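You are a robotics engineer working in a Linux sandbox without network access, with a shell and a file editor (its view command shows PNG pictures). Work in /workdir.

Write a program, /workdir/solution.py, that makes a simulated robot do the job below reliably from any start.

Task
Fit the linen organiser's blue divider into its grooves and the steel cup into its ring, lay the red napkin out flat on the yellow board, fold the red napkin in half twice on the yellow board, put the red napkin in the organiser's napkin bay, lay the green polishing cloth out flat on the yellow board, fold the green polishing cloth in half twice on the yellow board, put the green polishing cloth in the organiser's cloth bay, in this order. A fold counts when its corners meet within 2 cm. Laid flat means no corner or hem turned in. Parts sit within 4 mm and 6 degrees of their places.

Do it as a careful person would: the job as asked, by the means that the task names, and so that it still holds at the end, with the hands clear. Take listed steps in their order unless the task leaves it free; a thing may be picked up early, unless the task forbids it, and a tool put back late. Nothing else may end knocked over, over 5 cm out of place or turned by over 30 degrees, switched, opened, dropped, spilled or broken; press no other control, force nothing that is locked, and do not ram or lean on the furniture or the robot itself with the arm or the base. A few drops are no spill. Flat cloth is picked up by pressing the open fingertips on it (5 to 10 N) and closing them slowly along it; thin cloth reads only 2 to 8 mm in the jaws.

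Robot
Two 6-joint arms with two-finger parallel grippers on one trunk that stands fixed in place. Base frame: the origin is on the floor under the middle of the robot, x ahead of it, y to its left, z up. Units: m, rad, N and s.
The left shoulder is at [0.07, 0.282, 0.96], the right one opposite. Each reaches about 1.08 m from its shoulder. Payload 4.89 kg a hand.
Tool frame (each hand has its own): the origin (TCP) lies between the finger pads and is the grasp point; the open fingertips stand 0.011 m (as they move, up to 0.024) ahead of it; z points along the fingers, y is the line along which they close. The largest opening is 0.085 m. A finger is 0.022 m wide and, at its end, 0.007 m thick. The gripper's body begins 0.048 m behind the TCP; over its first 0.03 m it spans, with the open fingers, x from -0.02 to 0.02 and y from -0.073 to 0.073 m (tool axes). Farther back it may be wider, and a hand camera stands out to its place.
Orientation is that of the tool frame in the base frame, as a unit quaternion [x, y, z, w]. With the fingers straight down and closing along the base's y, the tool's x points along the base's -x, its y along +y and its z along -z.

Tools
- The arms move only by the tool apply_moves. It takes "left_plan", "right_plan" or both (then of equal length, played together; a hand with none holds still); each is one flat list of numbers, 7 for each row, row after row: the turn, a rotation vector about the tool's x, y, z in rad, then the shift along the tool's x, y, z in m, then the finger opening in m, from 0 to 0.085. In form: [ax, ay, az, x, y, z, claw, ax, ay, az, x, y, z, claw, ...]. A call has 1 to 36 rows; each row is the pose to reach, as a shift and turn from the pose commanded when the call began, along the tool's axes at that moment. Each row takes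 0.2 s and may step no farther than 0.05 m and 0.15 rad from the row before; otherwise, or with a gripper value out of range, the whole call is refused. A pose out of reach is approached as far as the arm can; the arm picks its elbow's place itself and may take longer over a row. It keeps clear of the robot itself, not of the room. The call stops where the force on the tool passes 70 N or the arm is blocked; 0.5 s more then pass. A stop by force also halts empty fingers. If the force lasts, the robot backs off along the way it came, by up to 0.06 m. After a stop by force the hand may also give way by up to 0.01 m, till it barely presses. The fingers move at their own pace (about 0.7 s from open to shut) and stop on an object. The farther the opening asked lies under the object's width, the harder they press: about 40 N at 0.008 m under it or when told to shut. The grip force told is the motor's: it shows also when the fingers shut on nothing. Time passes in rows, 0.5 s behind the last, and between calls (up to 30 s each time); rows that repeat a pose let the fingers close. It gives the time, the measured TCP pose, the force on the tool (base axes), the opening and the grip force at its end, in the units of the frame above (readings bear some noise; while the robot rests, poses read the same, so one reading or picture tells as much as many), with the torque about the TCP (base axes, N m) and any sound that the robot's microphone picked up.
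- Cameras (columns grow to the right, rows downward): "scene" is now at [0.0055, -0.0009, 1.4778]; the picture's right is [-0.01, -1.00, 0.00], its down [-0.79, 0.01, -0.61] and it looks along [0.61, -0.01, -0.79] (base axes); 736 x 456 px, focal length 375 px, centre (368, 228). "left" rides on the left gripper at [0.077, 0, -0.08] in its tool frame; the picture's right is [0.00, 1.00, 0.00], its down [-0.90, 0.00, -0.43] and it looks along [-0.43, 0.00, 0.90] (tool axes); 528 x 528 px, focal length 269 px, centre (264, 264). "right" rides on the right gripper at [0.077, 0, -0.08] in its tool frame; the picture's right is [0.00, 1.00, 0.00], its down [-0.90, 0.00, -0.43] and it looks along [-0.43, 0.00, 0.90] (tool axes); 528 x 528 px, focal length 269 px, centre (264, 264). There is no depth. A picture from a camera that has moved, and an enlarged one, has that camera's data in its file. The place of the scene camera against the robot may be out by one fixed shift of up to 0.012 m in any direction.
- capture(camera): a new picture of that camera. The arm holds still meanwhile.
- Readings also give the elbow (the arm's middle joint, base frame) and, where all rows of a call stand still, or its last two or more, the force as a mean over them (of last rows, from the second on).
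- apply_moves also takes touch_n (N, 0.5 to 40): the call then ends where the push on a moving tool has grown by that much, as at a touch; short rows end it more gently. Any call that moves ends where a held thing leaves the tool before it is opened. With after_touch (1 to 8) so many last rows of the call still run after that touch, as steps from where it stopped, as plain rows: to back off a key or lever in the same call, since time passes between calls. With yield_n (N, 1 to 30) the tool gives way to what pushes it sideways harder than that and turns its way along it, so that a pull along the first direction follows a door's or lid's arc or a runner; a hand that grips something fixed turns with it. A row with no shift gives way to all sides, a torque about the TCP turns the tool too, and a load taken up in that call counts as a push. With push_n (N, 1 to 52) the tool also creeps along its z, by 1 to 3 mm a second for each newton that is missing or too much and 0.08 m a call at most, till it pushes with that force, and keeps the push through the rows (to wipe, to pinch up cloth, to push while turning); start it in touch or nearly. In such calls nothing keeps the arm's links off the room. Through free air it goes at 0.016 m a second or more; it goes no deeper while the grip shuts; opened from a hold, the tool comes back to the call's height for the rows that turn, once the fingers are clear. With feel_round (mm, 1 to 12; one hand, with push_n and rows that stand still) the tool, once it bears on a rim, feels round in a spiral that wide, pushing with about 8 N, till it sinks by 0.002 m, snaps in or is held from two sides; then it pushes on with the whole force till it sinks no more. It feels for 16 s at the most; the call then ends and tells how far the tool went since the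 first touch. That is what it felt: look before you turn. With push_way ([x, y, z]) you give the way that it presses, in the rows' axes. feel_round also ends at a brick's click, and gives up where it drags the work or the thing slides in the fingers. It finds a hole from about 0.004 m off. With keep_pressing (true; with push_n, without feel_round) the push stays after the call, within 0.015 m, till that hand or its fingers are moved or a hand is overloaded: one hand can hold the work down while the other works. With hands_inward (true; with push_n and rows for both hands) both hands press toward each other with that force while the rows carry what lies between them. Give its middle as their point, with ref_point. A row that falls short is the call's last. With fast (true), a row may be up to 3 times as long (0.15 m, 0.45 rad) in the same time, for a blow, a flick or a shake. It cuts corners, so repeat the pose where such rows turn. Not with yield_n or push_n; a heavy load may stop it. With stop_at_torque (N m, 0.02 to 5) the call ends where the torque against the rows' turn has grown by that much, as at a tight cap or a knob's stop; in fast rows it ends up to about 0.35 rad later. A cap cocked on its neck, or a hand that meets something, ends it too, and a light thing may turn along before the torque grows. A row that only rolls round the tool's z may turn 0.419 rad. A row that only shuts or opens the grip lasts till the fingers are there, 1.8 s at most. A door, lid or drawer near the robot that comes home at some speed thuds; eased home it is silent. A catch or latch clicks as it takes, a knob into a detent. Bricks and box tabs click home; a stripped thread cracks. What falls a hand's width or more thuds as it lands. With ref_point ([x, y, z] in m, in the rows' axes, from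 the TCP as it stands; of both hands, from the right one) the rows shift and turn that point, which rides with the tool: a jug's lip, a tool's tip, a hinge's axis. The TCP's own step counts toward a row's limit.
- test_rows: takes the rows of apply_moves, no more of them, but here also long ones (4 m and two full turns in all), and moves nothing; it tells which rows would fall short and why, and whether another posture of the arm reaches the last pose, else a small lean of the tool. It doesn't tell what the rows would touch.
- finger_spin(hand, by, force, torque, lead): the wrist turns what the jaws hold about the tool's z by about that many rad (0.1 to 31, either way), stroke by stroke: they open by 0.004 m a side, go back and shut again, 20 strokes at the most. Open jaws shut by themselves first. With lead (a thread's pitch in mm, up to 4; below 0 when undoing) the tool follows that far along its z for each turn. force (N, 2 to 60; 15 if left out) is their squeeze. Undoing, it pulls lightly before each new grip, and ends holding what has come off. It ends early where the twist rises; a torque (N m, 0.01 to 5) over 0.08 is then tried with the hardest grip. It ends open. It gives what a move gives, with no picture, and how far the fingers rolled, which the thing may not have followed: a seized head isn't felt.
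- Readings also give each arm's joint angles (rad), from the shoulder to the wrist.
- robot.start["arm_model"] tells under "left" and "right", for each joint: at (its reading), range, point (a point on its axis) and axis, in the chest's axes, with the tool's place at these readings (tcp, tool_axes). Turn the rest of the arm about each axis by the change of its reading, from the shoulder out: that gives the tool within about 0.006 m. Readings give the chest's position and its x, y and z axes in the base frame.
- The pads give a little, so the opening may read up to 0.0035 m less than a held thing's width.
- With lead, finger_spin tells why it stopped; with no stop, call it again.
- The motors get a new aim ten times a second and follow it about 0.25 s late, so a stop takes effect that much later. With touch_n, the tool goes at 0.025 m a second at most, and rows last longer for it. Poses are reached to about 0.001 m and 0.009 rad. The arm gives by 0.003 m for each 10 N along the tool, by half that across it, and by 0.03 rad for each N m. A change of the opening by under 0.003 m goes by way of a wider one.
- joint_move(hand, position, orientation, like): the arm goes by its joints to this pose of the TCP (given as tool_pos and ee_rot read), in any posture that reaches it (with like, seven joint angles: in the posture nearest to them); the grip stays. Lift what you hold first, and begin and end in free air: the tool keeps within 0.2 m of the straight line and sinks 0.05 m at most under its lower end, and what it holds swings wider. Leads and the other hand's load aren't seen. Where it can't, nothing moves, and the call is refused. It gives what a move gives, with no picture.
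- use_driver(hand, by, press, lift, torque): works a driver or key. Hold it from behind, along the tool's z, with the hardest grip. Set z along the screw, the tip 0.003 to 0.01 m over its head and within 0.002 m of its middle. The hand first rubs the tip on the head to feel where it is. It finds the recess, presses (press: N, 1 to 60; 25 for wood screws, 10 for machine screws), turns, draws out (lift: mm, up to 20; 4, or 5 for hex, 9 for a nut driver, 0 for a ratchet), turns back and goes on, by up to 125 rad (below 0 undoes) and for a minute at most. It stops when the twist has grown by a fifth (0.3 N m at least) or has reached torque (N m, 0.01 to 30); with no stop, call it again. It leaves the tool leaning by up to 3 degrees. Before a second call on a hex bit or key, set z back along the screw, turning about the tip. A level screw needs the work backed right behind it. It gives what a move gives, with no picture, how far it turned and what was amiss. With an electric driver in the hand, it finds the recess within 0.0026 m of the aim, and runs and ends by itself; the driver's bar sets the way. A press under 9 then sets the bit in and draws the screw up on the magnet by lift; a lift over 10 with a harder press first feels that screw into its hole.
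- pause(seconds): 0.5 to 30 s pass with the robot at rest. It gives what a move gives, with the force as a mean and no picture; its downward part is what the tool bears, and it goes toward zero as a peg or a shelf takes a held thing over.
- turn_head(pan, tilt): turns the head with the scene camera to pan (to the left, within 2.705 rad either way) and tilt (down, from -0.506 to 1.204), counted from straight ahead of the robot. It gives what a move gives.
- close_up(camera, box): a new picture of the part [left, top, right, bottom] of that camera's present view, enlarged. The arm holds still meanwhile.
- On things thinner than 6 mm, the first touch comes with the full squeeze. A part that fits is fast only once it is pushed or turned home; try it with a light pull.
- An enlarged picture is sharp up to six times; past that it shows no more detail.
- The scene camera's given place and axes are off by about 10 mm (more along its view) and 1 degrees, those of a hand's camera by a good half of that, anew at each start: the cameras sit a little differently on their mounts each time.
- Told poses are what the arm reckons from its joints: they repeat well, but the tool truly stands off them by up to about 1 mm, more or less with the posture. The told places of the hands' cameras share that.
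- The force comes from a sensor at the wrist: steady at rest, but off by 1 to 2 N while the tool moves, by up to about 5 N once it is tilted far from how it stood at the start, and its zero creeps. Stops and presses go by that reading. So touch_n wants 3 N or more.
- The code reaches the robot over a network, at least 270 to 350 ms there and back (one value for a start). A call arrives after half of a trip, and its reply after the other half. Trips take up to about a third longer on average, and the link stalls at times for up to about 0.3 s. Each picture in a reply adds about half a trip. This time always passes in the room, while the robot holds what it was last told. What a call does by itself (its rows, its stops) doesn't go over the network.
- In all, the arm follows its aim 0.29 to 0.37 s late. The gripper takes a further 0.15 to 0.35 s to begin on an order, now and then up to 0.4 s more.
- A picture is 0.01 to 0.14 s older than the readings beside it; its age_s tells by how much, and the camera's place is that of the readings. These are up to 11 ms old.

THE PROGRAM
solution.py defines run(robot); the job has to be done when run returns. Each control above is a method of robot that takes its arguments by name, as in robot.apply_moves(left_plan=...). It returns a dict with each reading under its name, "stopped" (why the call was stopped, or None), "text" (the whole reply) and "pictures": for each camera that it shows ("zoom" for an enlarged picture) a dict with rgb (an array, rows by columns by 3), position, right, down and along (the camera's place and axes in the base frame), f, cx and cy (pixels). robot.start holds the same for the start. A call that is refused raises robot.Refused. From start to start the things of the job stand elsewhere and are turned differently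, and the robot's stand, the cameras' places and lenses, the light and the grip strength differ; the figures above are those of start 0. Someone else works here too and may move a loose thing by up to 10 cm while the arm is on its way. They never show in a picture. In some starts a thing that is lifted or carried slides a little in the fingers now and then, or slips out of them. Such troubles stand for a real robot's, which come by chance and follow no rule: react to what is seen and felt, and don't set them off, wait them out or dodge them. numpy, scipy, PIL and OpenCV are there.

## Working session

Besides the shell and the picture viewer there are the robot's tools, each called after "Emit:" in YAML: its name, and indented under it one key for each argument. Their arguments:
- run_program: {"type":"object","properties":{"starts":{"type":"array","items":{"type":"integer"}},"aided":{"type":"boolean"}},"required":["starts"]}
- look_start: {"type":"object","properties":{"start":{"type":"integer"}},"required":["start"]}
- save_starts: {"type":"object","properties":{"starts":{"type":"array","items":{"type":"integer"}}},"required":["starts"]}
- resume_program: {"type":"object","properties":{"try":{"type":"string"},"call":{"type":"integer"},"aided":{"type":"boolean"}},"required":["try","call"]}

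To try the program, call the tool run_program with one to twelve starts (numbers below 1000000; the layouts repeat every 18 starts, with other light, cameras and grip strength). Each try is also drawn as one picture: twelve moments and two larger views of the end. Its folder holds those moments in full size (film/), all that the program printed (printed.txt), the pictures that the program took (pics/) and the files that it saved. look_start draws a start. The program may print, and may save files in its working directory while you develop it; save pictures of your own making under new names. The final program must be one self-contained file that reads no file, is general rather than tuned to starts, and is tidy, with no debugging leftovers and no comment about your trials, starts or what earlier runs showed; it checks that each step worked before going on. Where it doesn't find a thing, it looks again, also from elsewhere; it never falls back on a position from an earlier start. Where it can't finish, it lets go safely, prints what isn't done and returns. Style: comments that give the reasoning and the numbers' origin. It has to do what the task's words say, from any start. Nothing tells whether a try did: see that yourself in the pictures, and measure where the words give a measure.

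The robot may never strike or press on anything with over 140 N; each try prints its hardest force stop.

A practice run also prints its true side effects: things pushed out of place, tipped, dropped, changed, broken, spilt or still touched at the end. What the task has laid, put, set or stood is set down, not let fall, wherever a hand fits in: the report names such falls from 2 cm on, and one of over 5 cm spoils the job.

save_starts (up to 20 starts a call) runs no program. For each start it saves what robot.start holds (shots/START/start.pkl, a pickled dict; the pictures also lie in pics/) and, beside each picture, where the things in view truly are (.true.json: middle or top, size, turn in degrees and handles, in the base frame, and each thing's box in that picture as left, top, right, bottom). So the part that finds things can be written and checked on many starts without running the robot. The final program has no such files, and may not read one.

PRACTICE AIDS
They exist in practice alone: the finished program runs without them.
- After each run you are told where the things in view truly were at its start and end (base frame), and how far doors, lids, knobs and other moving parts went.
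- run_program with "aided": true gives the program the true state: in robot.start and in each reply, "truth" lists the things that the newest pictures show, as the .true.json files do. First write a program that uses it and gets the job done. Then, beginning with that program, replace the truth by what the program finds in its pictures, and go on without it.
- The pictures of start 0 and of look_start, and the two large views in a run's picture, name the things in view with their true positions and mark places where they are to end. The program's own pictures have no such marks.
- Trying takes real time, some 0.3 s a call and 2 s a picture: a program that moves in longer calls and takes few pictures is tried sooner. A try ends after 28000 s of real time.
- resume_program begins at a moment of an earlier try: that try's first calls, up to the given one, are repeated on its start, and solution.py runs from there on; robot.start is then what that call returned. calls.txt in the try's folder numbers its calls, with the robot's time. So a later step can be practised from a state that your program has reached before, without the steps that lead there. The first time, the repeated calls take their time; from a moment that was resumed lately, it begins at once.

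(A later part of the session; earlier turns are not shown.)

View /workdir/sheets/chk.png

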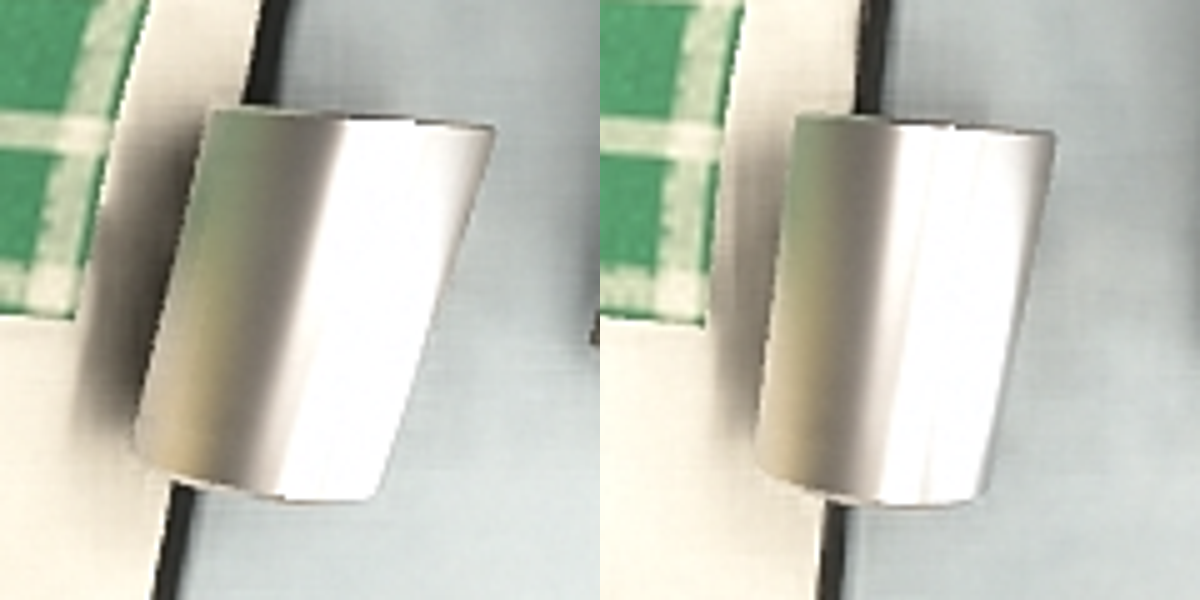

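```bash
cd /workdir; cmp solution.py dev/solution_run104.py && echo same; cat dev/sheet93.py; ls -d */104_* 2>/dev/null | head -20; cat dev/strip.py
```

```text
same
import glob, os, sys, re
from PIL import Image, ImageDraw
run = sys.argv[1]
dirs = sorted(glob.glob(f'/workdir/runs/{run}_start*'))
def pics(d):
    fs = sorted(glob.glob(d + '/pics/*.png'))
    return fs, ''.join(os.path.basename(f).split('_')[1][0].upper() for f in fs)
rows = []
for d in dirs:
    fs, s = pics(d)
    singles = [m.start() + 1 for m in re.finditer('RLR', s) if m.start() > 10][-2:]
    sel = []
    for i in singles:
        sel += [fs[i - 2], fs[i + 2], fs[i + 4]]
    sel.append(fs[-1])
    rows.append((d[-3:], sel))
W = 270
for k in range(0, len(rows), 4):
    sheet = Image.new('RGB', (W * 7, W * 4))
    for r, (name, sel) in enumerate(rows[k:k + 4]):
        for c, f in enumerate(sel):
            im = Image.open(f).convert('RGB')
            im = im.crop((104, 60, 424, 380)) if c < 6 else im.crop((40, 20, 488, 468))
            im = im.resize((W, W), Image.LANCZOS)
            ImageDraw.Draw(im).text((3, 3), name + ' ' + os.path.basename(f)[:3], fill=(255, 255, 0))
            sheet.paste(im, (c * W, r * W))
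    sheet.save(f'/workdir/sheets/stages_{run}_{k // 4}.png')
runs/104_start340
runs/104_start341
runs/104_start342
runs/104_start343
runs/104_start345
runs/104_start346
runs/104_start347
runs/104_start349
runs/104_start350
runs/104_start351
runs/104_start353
runs/104_start356
import sys,glob,os
from PIL import Image, ImageDraw
d,a,b,out=sys.argv[1],int(sys.argv[2]),int(sys.argv[3]),sys.argv[4]
W=int(sys.argv[5]) if len(sys.argv)>5 else 310
fs=[f for f in sorted(glob.glob(f'/workdir/runs/{d}/pics/*.png')) if a<=int(os.path.basename(f)[:3])<=b]
n=1860//W
s=Image.new('RGB',(W*n,W*((len(fs)+n-1)//n)))
for i,f in enumerate(fs):
    im=Image.open(f).convert('RGB').resize((W,W),Image.LANCZOS); ImageDraw.Draw(im).text((3,3),os.path.basename(f),fill=(255,255,0)); s.paste(im,(i%n*W,i//n*W))
s.save('/workdir/sheets/'+out+'.png'); print(len(fs))
```

```bash
cd /workdir; grep -n "def find_cup" -A75 solution.py; wc -l solution.py
```

```text
833:    def find_cup(self):
834-        """Where the cup is, the way its mouth points, and whether the green hem is at its wall.
835-
836-        Only the cup's rim is a circle of its size in the same place from two sides.
837-        """
838-        for hand, middle, half in ((LEFT, (-.11, .17), .14), (LEFT, (-.1, .05), .25), (RIGHT, (.18, .05), .18)):
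839-            self.hands.park(*set(HANDS) - {hand})
840-            views = [self.eyes.look(hand, (middle[0] - .06, middle[1] + side, .16 + half), U) for side in (-.05, .03)]
841-            (place, score), mouth = cup_rim(views, TABLE + CUP_HEIGHT, middle, half), UP
842-            found = score > .55
843-            if not found and self.foot is not None:
844-                place, mouth, score = lying_cup(views, middle, half)
845-                found, mouth = score > .28, mouth * np.sign(mouth @ (place - self.foot))
846-            if found:
847-                cloth, rim = views[1].cloth('green'), place + flat(mouth) * CUP_HEIGHT / 2
848-                return place, mouth, cloth is not None and np.linalg.norm(cloth - rim, axis=1).min() < CUP_RADIUS + .008
849-        raise Unfinished('the cup was not found')
850-
851-    def take_cup(self, hand, place, R):
852-        """Aim anew from right above the cup and take it. Returns the grasp point, or None."""
853-        hands, height = self.hands, self.under(place) + CUP_HEIGHT
854-        hands.park(*set(HANDS) - {hand})
855-        hands.travel({hand: (place + UP * (height - self.BITE + self.HOVER), R, OPEN)})
856-        place, score = cup_rim([self.eyes.snap(hand)], height, place, .012, .0004)
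857-        point, self.keel = place + UP * (height - self.BITE), -UP @ R
858-        return point if score > .45 and self.take(hand, point, R, .044, .054) else None
859-
860-    def lead_cup(self, hand, goals, **options):
861-        """Move the cup, unless it has slipped out. True if it is still held."""
862-        hands = self.hands
863-        if hands.gap(hand) > .04:
864-            hands.go({hand: goals}, **options)      # this ends where the cup leaves the fingers
865-            self.foot = hands.pos(hand) + hands.rot(hand) @ self.keel * .3
866-        return hands.gap(hand) > .04
867-
868-    def set_down_cup(self, hand, R, height):
869-        """Put the cup on a free spot of the board, where the fingertips are about this high."""
870-        spot = np.array([-.07, .04, height])
871-        beside = np.array([self.hands.pos(hand)[0], spot[1], .06])      # by way of here, it keeps off the cloths
872-        self.lead_cup(hand, [(beside, None, None), (flat(spot) + UP * .056, R, None)], step=.015, hold=1)
873-        self.lead_cup(hand, (spot - UP * .012, None, None), step=.004, touch_n=5)
874-        self.let_go(hand, OPEN)
875-
876-    def draw_cup(self, place):
877-        """Hold the green cloth down with the right hand, and draw the lying cup out from under its hem."""
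878-        hands, pin, away = self.hands, place + np.array([-.06, -.11, TABLE]), np.array([0, -.06, .1])
879-        hands.travel({RIGHT: (pin + away, heading(V, .6), .02)}, hold=0)
880-        hands.go({RIGHT: [(pin + UP * height, None, None) for height in (.025, .015, .008)]}, hold=1)
881-        hands.press(RIGHT, 8, 6)
882-        self.lead_cup(LEFT, [(hands.pos(LEFT) + U * x + UP * .012, None, None) for x in (.04, .125)],
883-                      step=.005, touch_n=8)
884-        hands.go({RIGHT: (pin + away, None, None)}, step=.025)
885-        hands.park(RIGHT)
886-
887-    def free_cup(self, place):
888-        """A hem that is caught on the cup would come along with it, but it slides off over the rim.
889-
890-        So tip the cup toward the cloth, draw it away, and stand it on the board.
891-        """
892-        hands = self.hands
893-        lean = next((lean for lean in (.5, .4, .3) if hands.reaches(LEFT, place + UP * .1, heading(-U, lean))), .2)
894-        R, tilt = heading(-U, lean), lean + .9      # past a lean of 0.9 the forearm nears the table
895-        point = self.take_cup(LEFT, place, R)
896-        if point is None:
897-            return
898-        edge = flat(point) - U * CUP_RADIUS + UP * TABLE
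899-        turns = [(edge + [.04 * part, 0, .003 + .012 * part], spin(-V, tilt * part)) for part in np.linspace(0, 1, 15)]
900-        if self.lead_cup(LEFT, [(pivot + turn @ (point - edge), turn @ R, None) for pivot, turn in turns]):
901-            self.draw_cup(place)
902-        self.set_down_cup(LEFT, R, CUP_HEIGHT - self.BITE)
903-
904-    def raise_cup(self, place, mouth, caught):
905-        """Stand up a fallen cup. It is taken from its mouth's side, so that the hand ends up above it.
906-
907-        If no hand gets there, it is taken from above, and laid down with its mouth toward the robot.
908-        """
1463 solution.py
```

```bash
cd /workdir; sed -i 's/^for d in dirs:/for d in [d for d in dirs if not d.endswith("356")]:/' dev/sheet93.py; python3 dev/sheet93.py 104; python3 dev/strip.py 104_start341 100 190 c341 232; python3 dev/strip.py 104_start349 100 190 c349 232; cat dev/cup9.py; grep -n "def lying_cup" -A48 solution.py; grep -n "def cup_rim" -A32 solution.py; sed -n 908,990p solution.py
```

```text
21
20
import sys,glob,os,json,types,numpy as np
sys.path.insert(0,'/tmp'); import plain; from plain import *
from PIL import Image
from multiprocessing import Pool
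B={0:(.721,-.081),1:(.721,-.01),2:(.686,-.045),3:(.651,-.01),4:(.651,-.081),5:(.686,-.187),6:(.651,.061),7:(.686,-.187),8:(.757,-.045),9:(.721,-.01),10:(.721,.061),11:(.651,-.151),12:(.651,-.01),13:(.686,.025),14:(.721,-.081),15:(.651,-.01),16:(.615,-.116),17:(.651,.061)}
def pic(f):
    p=json.load(open(f[:-4]+'.json')); p['rgb']=np.array(Image.open(f).convert('RGB')); return p
def setup(d):
    n=int(d.split('start')[1]); P=sorted(glob.glob(d+'/pics/*.png'))
    h=types.SimpleNamespace(origin=np.r_[B[n%18],.744],axes=spin(UP,-np.pi/4),offset={k:np.zeros(3) for k in HANDS},robot=types.SimpleNamespace(start={'pictures':{c:pic(d+f'/pics/000_{c}.png') for c in (LEFT,RIGHT,'scene')}}))
    e=Eyes(h)
    def view(f):
        c=f.split('_')[-1][:-4]; return e.placed(View(c,pic(f),e.gains[c]))
    e.calibrate([view(f) for f in P[4:16]])
    return e,view,P
ST=(((-.11,.17),.14),((-.1,.05),.25),((.18,.05),.18))
if __name__=='__main__':
  d='/workdir/runs/104_start356'; e,view,P=setup(d); np.set_printoptions(precision=3,suppress=True)
  print('true',(np.array([.81,.197,.765])-e.hands.origin)@e.hands.axes,'ring',e.in_organiser(RING))
  for (m,half),ns in zip(ST*2,(('112_left','114_left'),('117_left','119_left'),('123_right','125_right'),('144_left','146_left'),('148_left','150_left'),('154_right','156_right'))):
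    vs=[view(f'{d}/pics/{n}.png') for n in ns]
    print(ns,'rim',cup_rim(vs,TABLE+CUP_HEIGHT,m,half),'lying',lying_cup(vs,m,half))
  vs=[view(f'{d}/pics/{n}.png') for n in ('112_left','114_left')]
  print('local',lying_cup(vs,(-.134,.26),.02),[lying_cup([v],(-.134,.26),.02) for v in vs])
  v=view(d+'/pics/134_right.png'); print(cup_rim([v],FLOOR+CUP_HEIGHT,e.in_organiser(RING),.03,.0004))
  im=Image.new('RGB',(1200,600))
  for i,v in enumerate(vs):
    x,y=v.pixels(np.array([-.134,.26,.02])); im.paste(Image.fromarray(v.rgb).crop((int(x)-60,int(y)-60,int(x)+60,int(y)+60)).resize((600,600),Image.BICUBIC),(600*i,0))
  im.save('/workdir/sheets/chk.png')
493:def lying_cup(views, middle, half):
494-    """The best place and axis for a cup on its side in a square, and their score from 0 to 1."""
495-    span = np.arange(-half, half, .004)
496-    places = np.array([[middle[0] + u, middle[1] + v, CUP_RADIUS + TABLE / 2] for u in span for v in span])
497-    yaws = np.arange(0, np.pi, np.pi / 24)
498-    scores = np.array([np.mean([view.side_scores(places, yaw) for view in views], 0) for yaw in yaws])
499-    turn, index = np.unravel_index(scores.argmax(), scores.shape)
500-    return flat(places[index]), spin(UP, yaws[turn]) @ U, scores.max()
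501-
502-
503-def cup_rim(views, z, middle, half, step=.001):
504-    """The best place for the cup's rim at this height in a square, and its score from 0 to 1."""
505-    scores = np.mean([view.rim_scores(z, middle, half, step) for view in views], 0)
506-    row, column = np.unravel_index(scores.argmax(), scores.shape)
507-    return flat(middle) + flat(np.array([column, row]) * step - half), scores.max()
508-
509-
510-class Eyes:
511-    """Takes pictures, and finds the board frame and how the hand cameras sit on their mounts."""
512-
513-    # Camera place, heading and lean of the survey. Opposite headings tell a camera's own shift
514-    # from the board's, and the spread of places tells its roll from the board's turn.
515-    SURVEY = {
516-        RIGHT: [((.17, -.10, .27), V, 0), ((.26, -.07, .20), V, 0), ((.25, 0, .27), -U, 0), ((.12, .02, .20), U, 0),
517-                ((.03, 0, .27), U, 0), ((-.06, .04, .24), V, .2)],
518-        LEFT: [((-.08, -.03, .22), V, 0), ((-.10, 0, .27), U, 0), ((-.03, .18, .27), -V, 0),
519-               ((.15, .05, .21), -U, -.35), ((-.12, .15, .22), U, 0), ((-.30, .02, .30), U, 0)]}
520-    OVER_BAYS = (.25, .02, .27), -U, -.2
521-
522-    def __init__(self, hands):
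523-        self.hands = hands
524-        self.mounts = {camera: np.zeros(6) for camera in (LEFT, RIGHT, 'scene')}
525-        self.gains = {camera: balance(hands.robot.start['pictures'][camera]['rgb']) for camera in self.mounts}
526-        self.organiser = None       # (u, v, yaw)
527-        self.edge = None            # the v of the table's front edge
528-
529-    def placed(self, view):
530-        hands = self.hands
531-        origin = hands.origin - hands.axes @ hands.offset.get(view.camera, np.zeros(3))
532-        return view.locate(origin, hands.axes, self.mounts[view.camera])
533-
534-    def snap(self, camera):
535-        picture = self.hands.call('capture', camera=camera)['pictures'][camera]
536-        return self.placed(View(camera, picture, self.gains[camera]))
537-
538-    def look(self, hand, place, way, lean=0.):
539-        """Bring a hand's camera to this place and take a picture."""
540-        R = heading(way, lean)
541-        self.hands.travel({hand: (np.array(place) - R @ CAMERA, R, OPEN)})
503:def cup_rim(views, z, middle, half, step=.001):
504-    """The best place for the cup's rim at this height in a square, and its score from 0 to 1."""
505-    scores = np.mean([view.rim_scores(z, middle, half, step) for view in views], 0)
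506-    row, column = np.unravel_index(scores.argmax(), scores.shape)
507-    return flat(middle) + flat(np.array([column, row]) * step - half), scores.max()
508-
509-
510-class Eyes:
511-    """Takes pictures, and finds the board frame and how the hand cameras sit on their mounts."""
512-
513-    # Camera place, heading and lean of the survey. Opposite headings tell a camera's own shift
514-    # from the board's, and the spread of places tells its roll from the board's turn.
515-    SURVEY = {
516-        RIGHT: [((.17, -.10, .27), V, 0), ((.26, -.07, .20), V, 0), ((.25, 0, .27), -U, 0), ((.12, .02, .20), U, 0),
517-                ((.03, 0, .27), U, 0), ((-.06, .04, .24), V, .2)],
518-        LEFT: [((-.08, -.03, .22), V, 0), ((-.10, 0, .27), U, 0), ((-.03, .18, .27), -V, 0),
519-               ((.15, .05, .21), -U, -.35), ((-.12, .15, .22), U, 0), ((-.30, .02, .30), U, 0)]}
520-    OVER_BAYS = (.25, .02, .27), -U, -.2
521-
522-    def __init__(self, hands):
523-        self.hands = hands
524-        self.mounts = {camera: np.zeros(6) for camera in (LEFT, RIGHT, 'scene')}
525-        self.gains = {camera: balance(hands.robot.start['pictures'][camera]['rgb']) for camera in self.mounts}
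526-        self.organiser = None       # (u, v, yaw)
527-        self.edge = None            # the v of the table's front edge
528-
529-    def placed(self, view):
530-        hands = self.hands
531-        origin = hands.origin - hands.axes @ hands.offset.get(view.camera, np.zeros(3))
532-        return view.locate(origin, hands.axes, self.mounts[view.camera])
533-
534-    def snap(self, camera):
535-        picture = self.hands.call('capture', camera=camera)['pictures'][camera]
        """
        hands, holds = self.hands, [(-mouth, lean) for lean in (0, .3, -.3)]
        if place[0] + mouth[0] * .07 < self.FRONT:
            holds.insert(0, (mouth, -.9))
        for (way, lean), hand in product(holds, HANDS):
            point, R = place + UP * (self.under(place) + CUP_RADIUS - .008 * np.cos(lean)), heading(way, lean)
            if self.within_reach(hand, (point, R)):
                break
        else:
            raise Unfinished('no hand reaches the fallen cup')
        hands.park(*set(HANDS) - {hand})
        hands.travel({hand: (point + UP * self.HOVER, R, OPEN)})
        if not self.take(hand, point, R, .044, .054):
            return
        self.keel = -mouth @ R
        if way is mouth:
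            if self.lead_cup(hand, (flat(point) + UP * .043, None, None), step=.01) and caught and hand == LEFT:
                self.draw_cup(place)
            self.set_down_cup(hand, heading(U + V, np.pi / 2 + lean), CUP_HEIGHT / 2)
        else:
            self.lead_cup(hand, (flat(point) + UP * .06, None, None), step=.01)
            self.set_down_cup(hand, heading(U, lean), CUP_RADIUS - .008)

    def seat_cup(self, place):
        """Take the standing cup to its ring. True if it is seen there afterwards."""
        hands, eyes = self.hands, self.eyes
        eyes.find_organiser()
        hand, lean = self.cup_hold(place)
        R = self.cup_grasp(hand, place, TABLE, lean)[1]
        point = self.take_cup(hand, place, R)
        if point is None:
            return False
        seat, turned = self.cup_grasp(hand, eyes.in_organiser(RING), FLOOR, lean)
        rise = UP * (RING_TOP + self.SAG)
        if not self.lead_cup(hand, [(flat(point) + UP * seat[2] + rise, None, None), (seat + rise, turned, None)],
                             step=.02, hold=1):
            self.let_go(hand, OPEN)
            return False
        if not self.insert(hand, seat, turned, RING_TOP - FLOOR):
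            self.put_back(hand, point, R, OPEN)
            return False
        self.let_go(hand, OPEN)
        place, score = cup_rim([eyes.snap(hand)], FLOOR + CUP_HEIGHT, seat, .012, .0004)
        eyes.find_organiser()
        return score > .45 and np.linalg.norm(place - eyes.in_organiser(RING)) < .005

    def fit_cup(self):
        for _ in range(10):
            place, mouth, caught = self.find_cup()
            if not mouth[2]:
                self.raise_cup(place, mouth, caught)
            elif caught:
                self.free_cup(place)
            elif self.seat_cup(place):
                return
        raise Unfinished('the cup would not go into its ring')


# ---------------------------------------------------------------- the cloths

def corners_of(outline, angle):
    """The outline's corners, by their sides in the turned frame: (-, -), (+, -), (+, +), (-, +).

    Blur rounds a corner off by about a pixel, 2 mm, which is added again.
    """
    ways = np.array([-U - V, U - V, U + V, V - U]) @ spin(UP, angle).T
    return outline[(outline @ ways.T).argmax(0)] + ways * .002


def slant(outline, edge):
    """How far most of the outline is turned from the board's edges. What hangs off the table is left out."""
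    chords = np.roll(outline, -12, 0) - np.roll(outline, 12, 0)
    chords = chords[(outline[:, 1] > edge + .005) & (outline[:, 0] > outline[:, 0].max() - .2)]
    return np.angle(np.sum((chords[:, 0] + 1j * chords[:, 1]) ** 4)) / 4


def pose_of(corners):
    """The middle of four corners, and how far their sides are turned."""
    sides = np.roll(corners, -1, 0) - corners
    return corners.mean(0), bearing(sides[0] - sides[2] + np.cross(sides[1] - sides[3], UP))


def measures(corners, length, width):
```

View /workdir/sheets/c341.png

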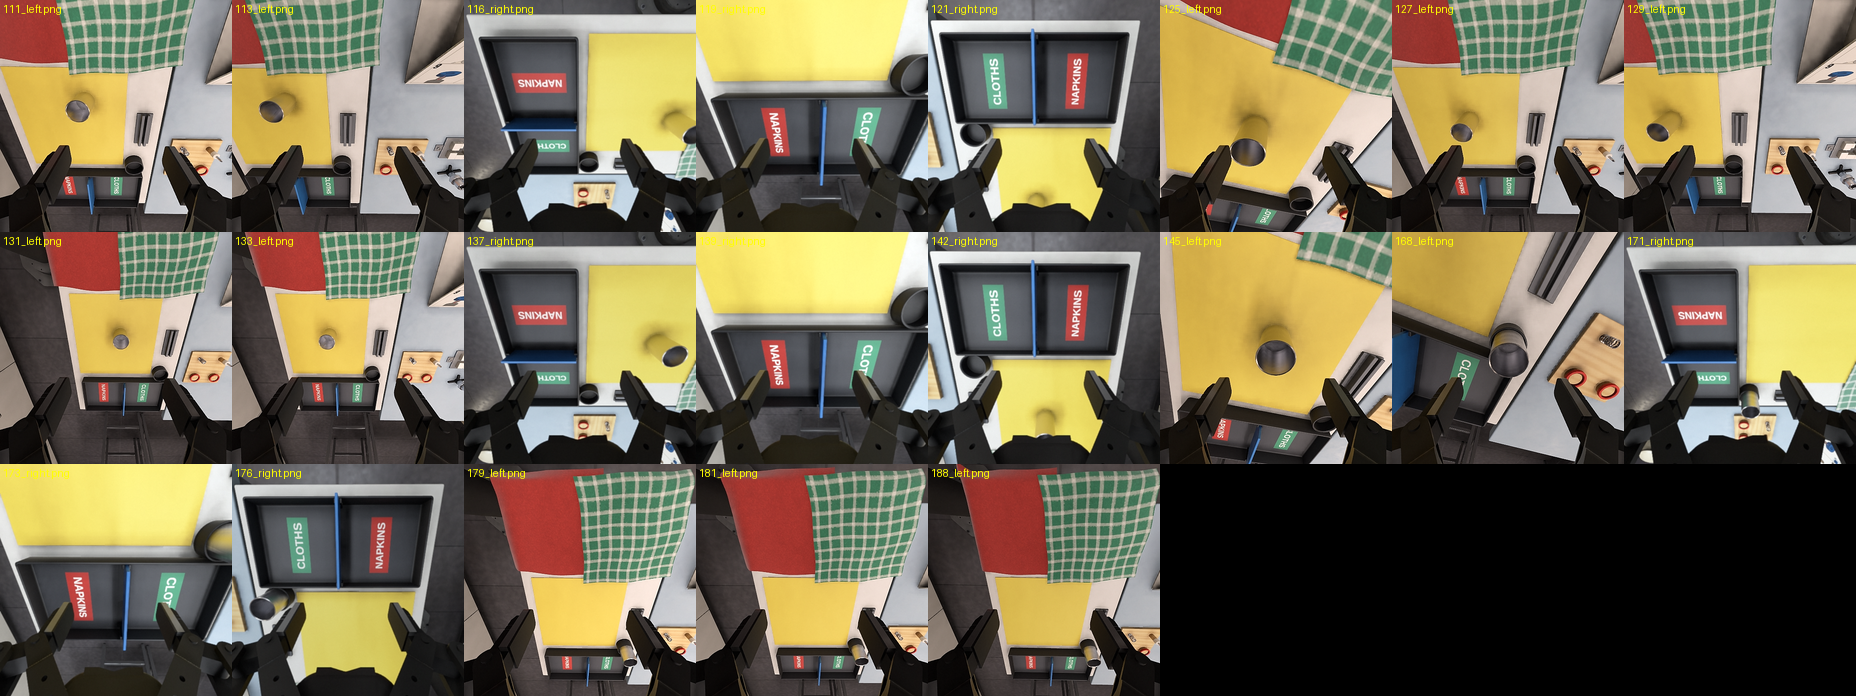

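View /workdir/sheets/c349.png

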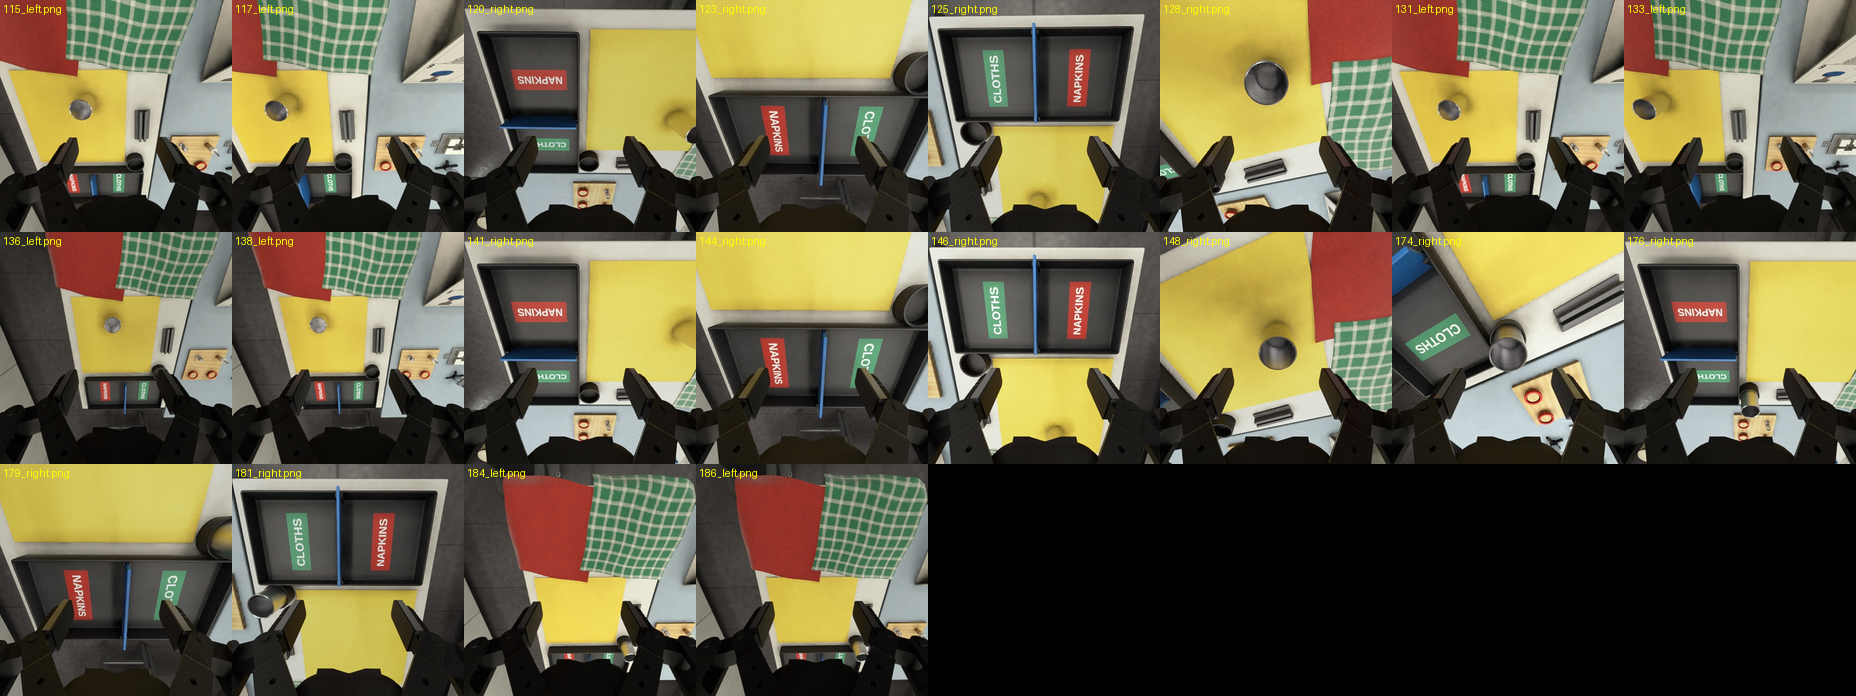

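View /workdir/sheets/stages_104_0.png

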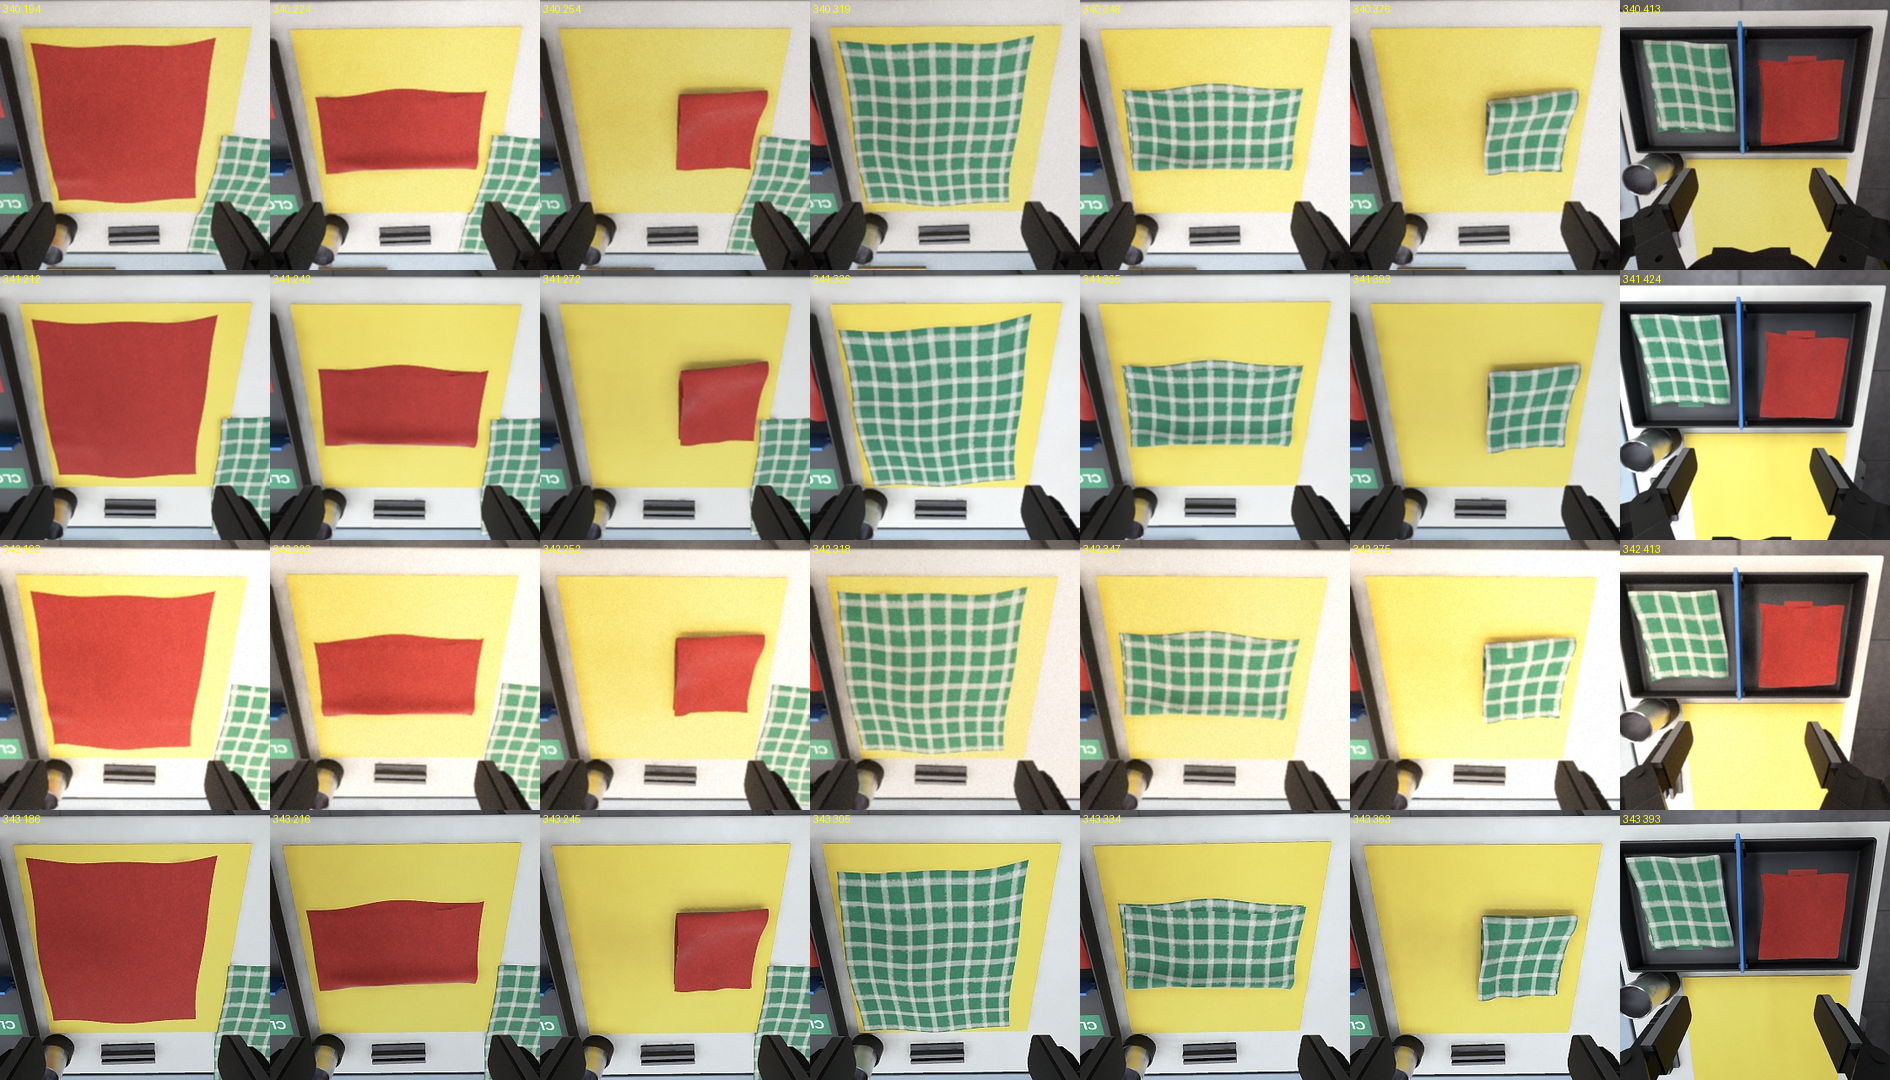

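View /workdir/sheets/stages_104_1.png

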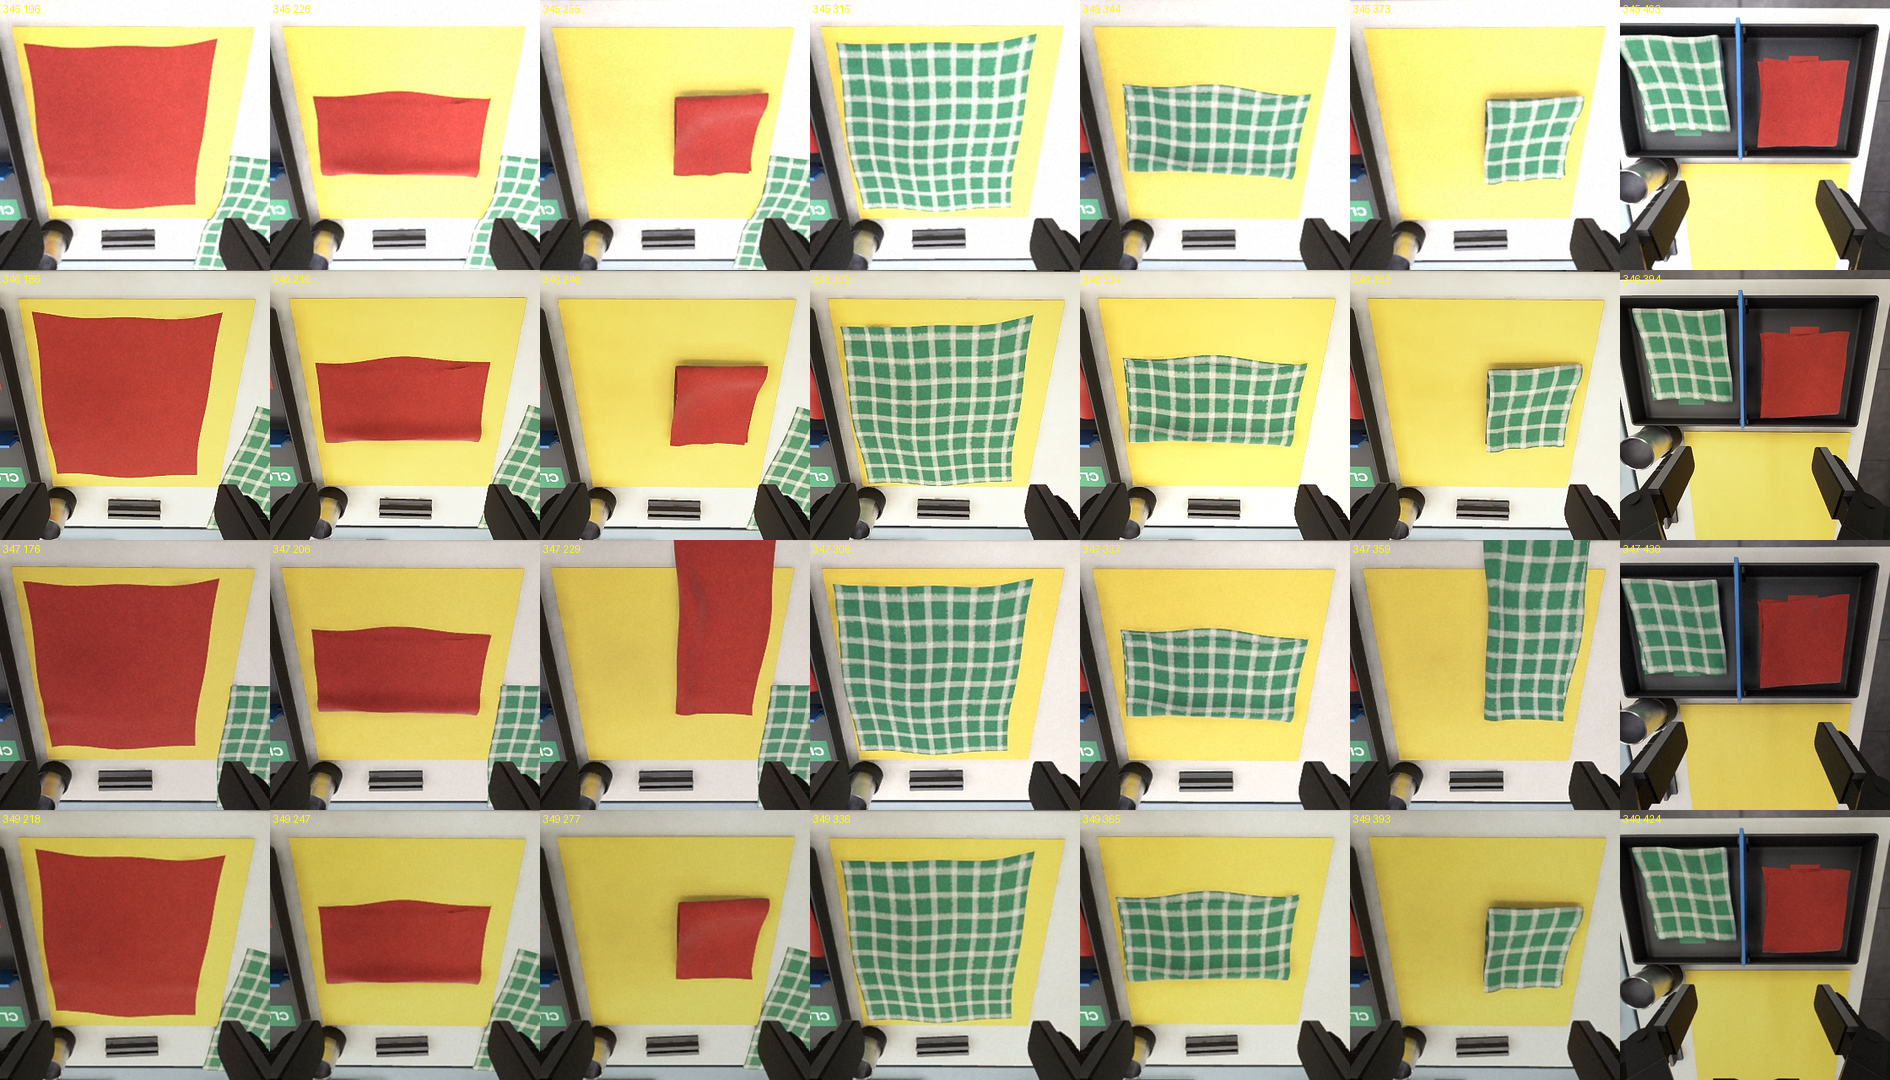

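View /workdir/sheets/stages_104_2.png

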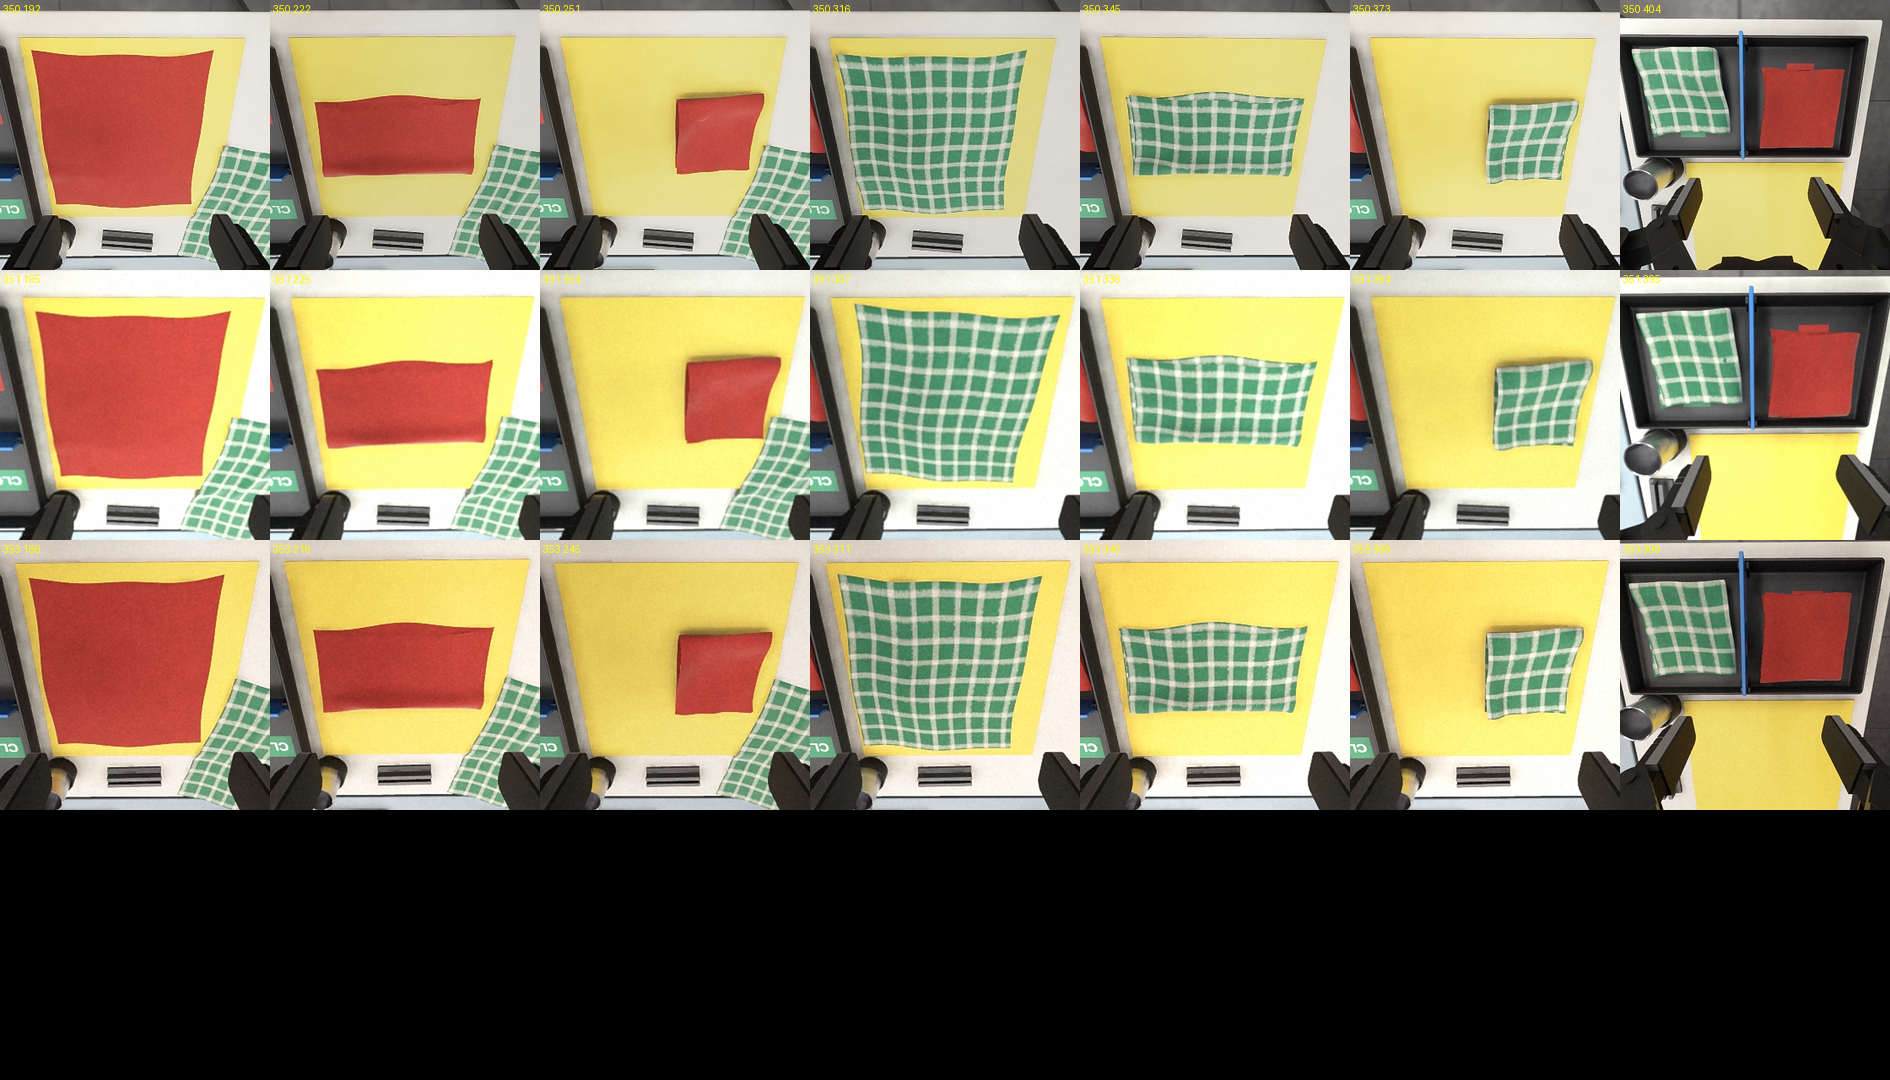

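```bash
cd /workdir; cp solution.py /tmp/plain.py; time timeout 100 python3 dev/cup9.py; grep -n "def find_cup" -A18 dev/src/*.py | head -30; sed -n 95,125p runs/104_start356/calls.txt | cut -c1-170
```

```text
true [-0.135  0.261  0.021] ring [0.143 0.181 0.   ]
('112_left', '114_left') rim (array([-0.233,  0.159,  0.   ]), np.float32(0.42403555)) lying (array([-0.134,  0.258,  0.   ]), array([1., 0., 0.]), np.float64(0.24326227140346499))
('117_left', '119_left') rim (array([0.108, 0.169, 0.   ]), np.float32(0.4232663)) lying (array([-0.134,  0.252,  0.   ]), array([1., 0., 0.]), np.float64(0.2753398996174522))
('123_right', '125_right') rim (array([0.14 , 0.155, 0.   ]), np.float32(0.7730986)) lying (array([0.136, 0.162, 0.   ]), array([0.383, 0.924, 0.   ]), np.float64(0.2530287681125356))
('144_left', '146_left') rim (array([-0.233,  0.159,  0.   ]), np.float32(0.42406952)) lying (array([-0.134,  0.254,  0.   ]), array([-0.991,  0.131,  0.   ]), np.float64(0.2389799893785027))
('148_left', '150_left') rim (array([0.108, 0.169, 0.   ]), np.float32(0.43704548)) lying (array([-0.134,  0.256,  0.   ]), array([-0.991,  0.131,  0.   ]), np.float64(0.27701806489356884))
('154_right', '156_right') rim (array([0.139, 0.156, 0.   ]), np.float32(0.7752144)) lying (array([0.136, 0.162, 0.   ]), array([0.383, 0.924, 0.   ]), np.float64(0.26227227174035134))
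local (array([-0.134,  0.256,  0.   ]), array([-0.991,  0.131,  0.   ]), np.float64(0.271766673408428)) [(array([-0.134,  0.256,  0.   ]), array([-0.991,  0.131,  0.   ]), np.float64(0.2636532371967872)), (array([-0.134,  0.256,  0.   ]), array([-0.991,  0.131,  0.   ]), np.float64(0.27988010962006876))]
(array([0.13 , 0.151, 0.   ]), np.float32(0.3615291))
dev/src/e_parts.py:170:    def find_cup(self):
dev/src/e_parts.py-171-        """Where the cup is, the way its mouth points, and whether the green hem is at its wall.
dev/src/e_parts.py-172-
dev/src/e_parts.py-173-        Only the cup's rim is a circle of its size in the same place from two sides.
dev/src/e_parts.py-174-        """
dev/src/e_parts.py-175-        for hand, middle, half in ((LEFT, (-.11, .17), .14), (LEFT, (-.1, .05), .25), (RIGHT, (.18, .05), .18)):
dev/src/e_parts.py-176-            self.hands.park(*set(HANDS) - {hand})
dev/src/e_parts.py-177-            views = [self.eyes.look(hand, (middle[0] - .06, middle[1] + side, .16 + half), U) for side in (-.05, .03)]
dev/src/e_parts.py-178-            (place, score), mouth = cup_rim(views, TABLE + CUP_HEIGHT, middle, half), UP
dev/src/e_parts.py-179-            found = score > .55
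dev/src/e_parts.py-180-            if not found and self.foot is not None:
dev/src/e_parts.py-181-                place, mouth, score = lying_cup(views, middle, half)
dev/src/e_parts.py-182-                found, mouth = score > .28, mouth * np.sign(mouth @ (place - self.foot))
dev/src/e_parts.py-183-            if found:
dev/src/e_parts.py-184-                cloth, rim = views[1].cloth('green'), place + flat(mouth) * CUP_HEIGHT / 2
dev/src/e_parts.py-185-                return place, mouth, cloth is not None and np.linalg.norm(cloth - rim, axis=1).min() < CUP_RADIUS + .008
dev/src/e_parts.py-186-        raise Unfinished('the cup was not found')
dev/src/e_parts.py-187-
dev/src/e_parts.py-188-    def take_cup(self, hand, place, R):
95 236.9 s apply_moves
96 237.3 s capture
97 239.3 s apply_moves
98 239.7 s capture
99 244.4 s apply_moves
100 244.8 s capture
101 249.2 s apply_moves
102 249.6 s capture
103 256.4 s apply_moves
104 256.8 s capture
105 261.9 s apply_moves
106 262.3 s capture
107 263.9 s apply_moves
108 266.8 s apply_moves
109 269.7 s apply_moves
110 271.9 s apply_moves
111 273.5 s apply_moves
112 277.1 s apply_moves
113 280.2 s apply_moves
114 280.5 s capture
115 282.8 s apply_moves
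116 283.1 s capture
117 287.1 s apply_moves
118 287.5 s capture
119 289.7 s apply_moves
120 290.1 s capture
121 295.9 s apply_moves
122 300.2 s apply_moves
123 300.6 s capture
124 303.5 s apply_moves
125 303.9 s capture
real	0m12.197s
user	0m13.061s
sys	0m0.368s
```

```bash
cd /workdir; python3 dev/strip.py 104_start347 200 440 c347 186
```

```text
32
```

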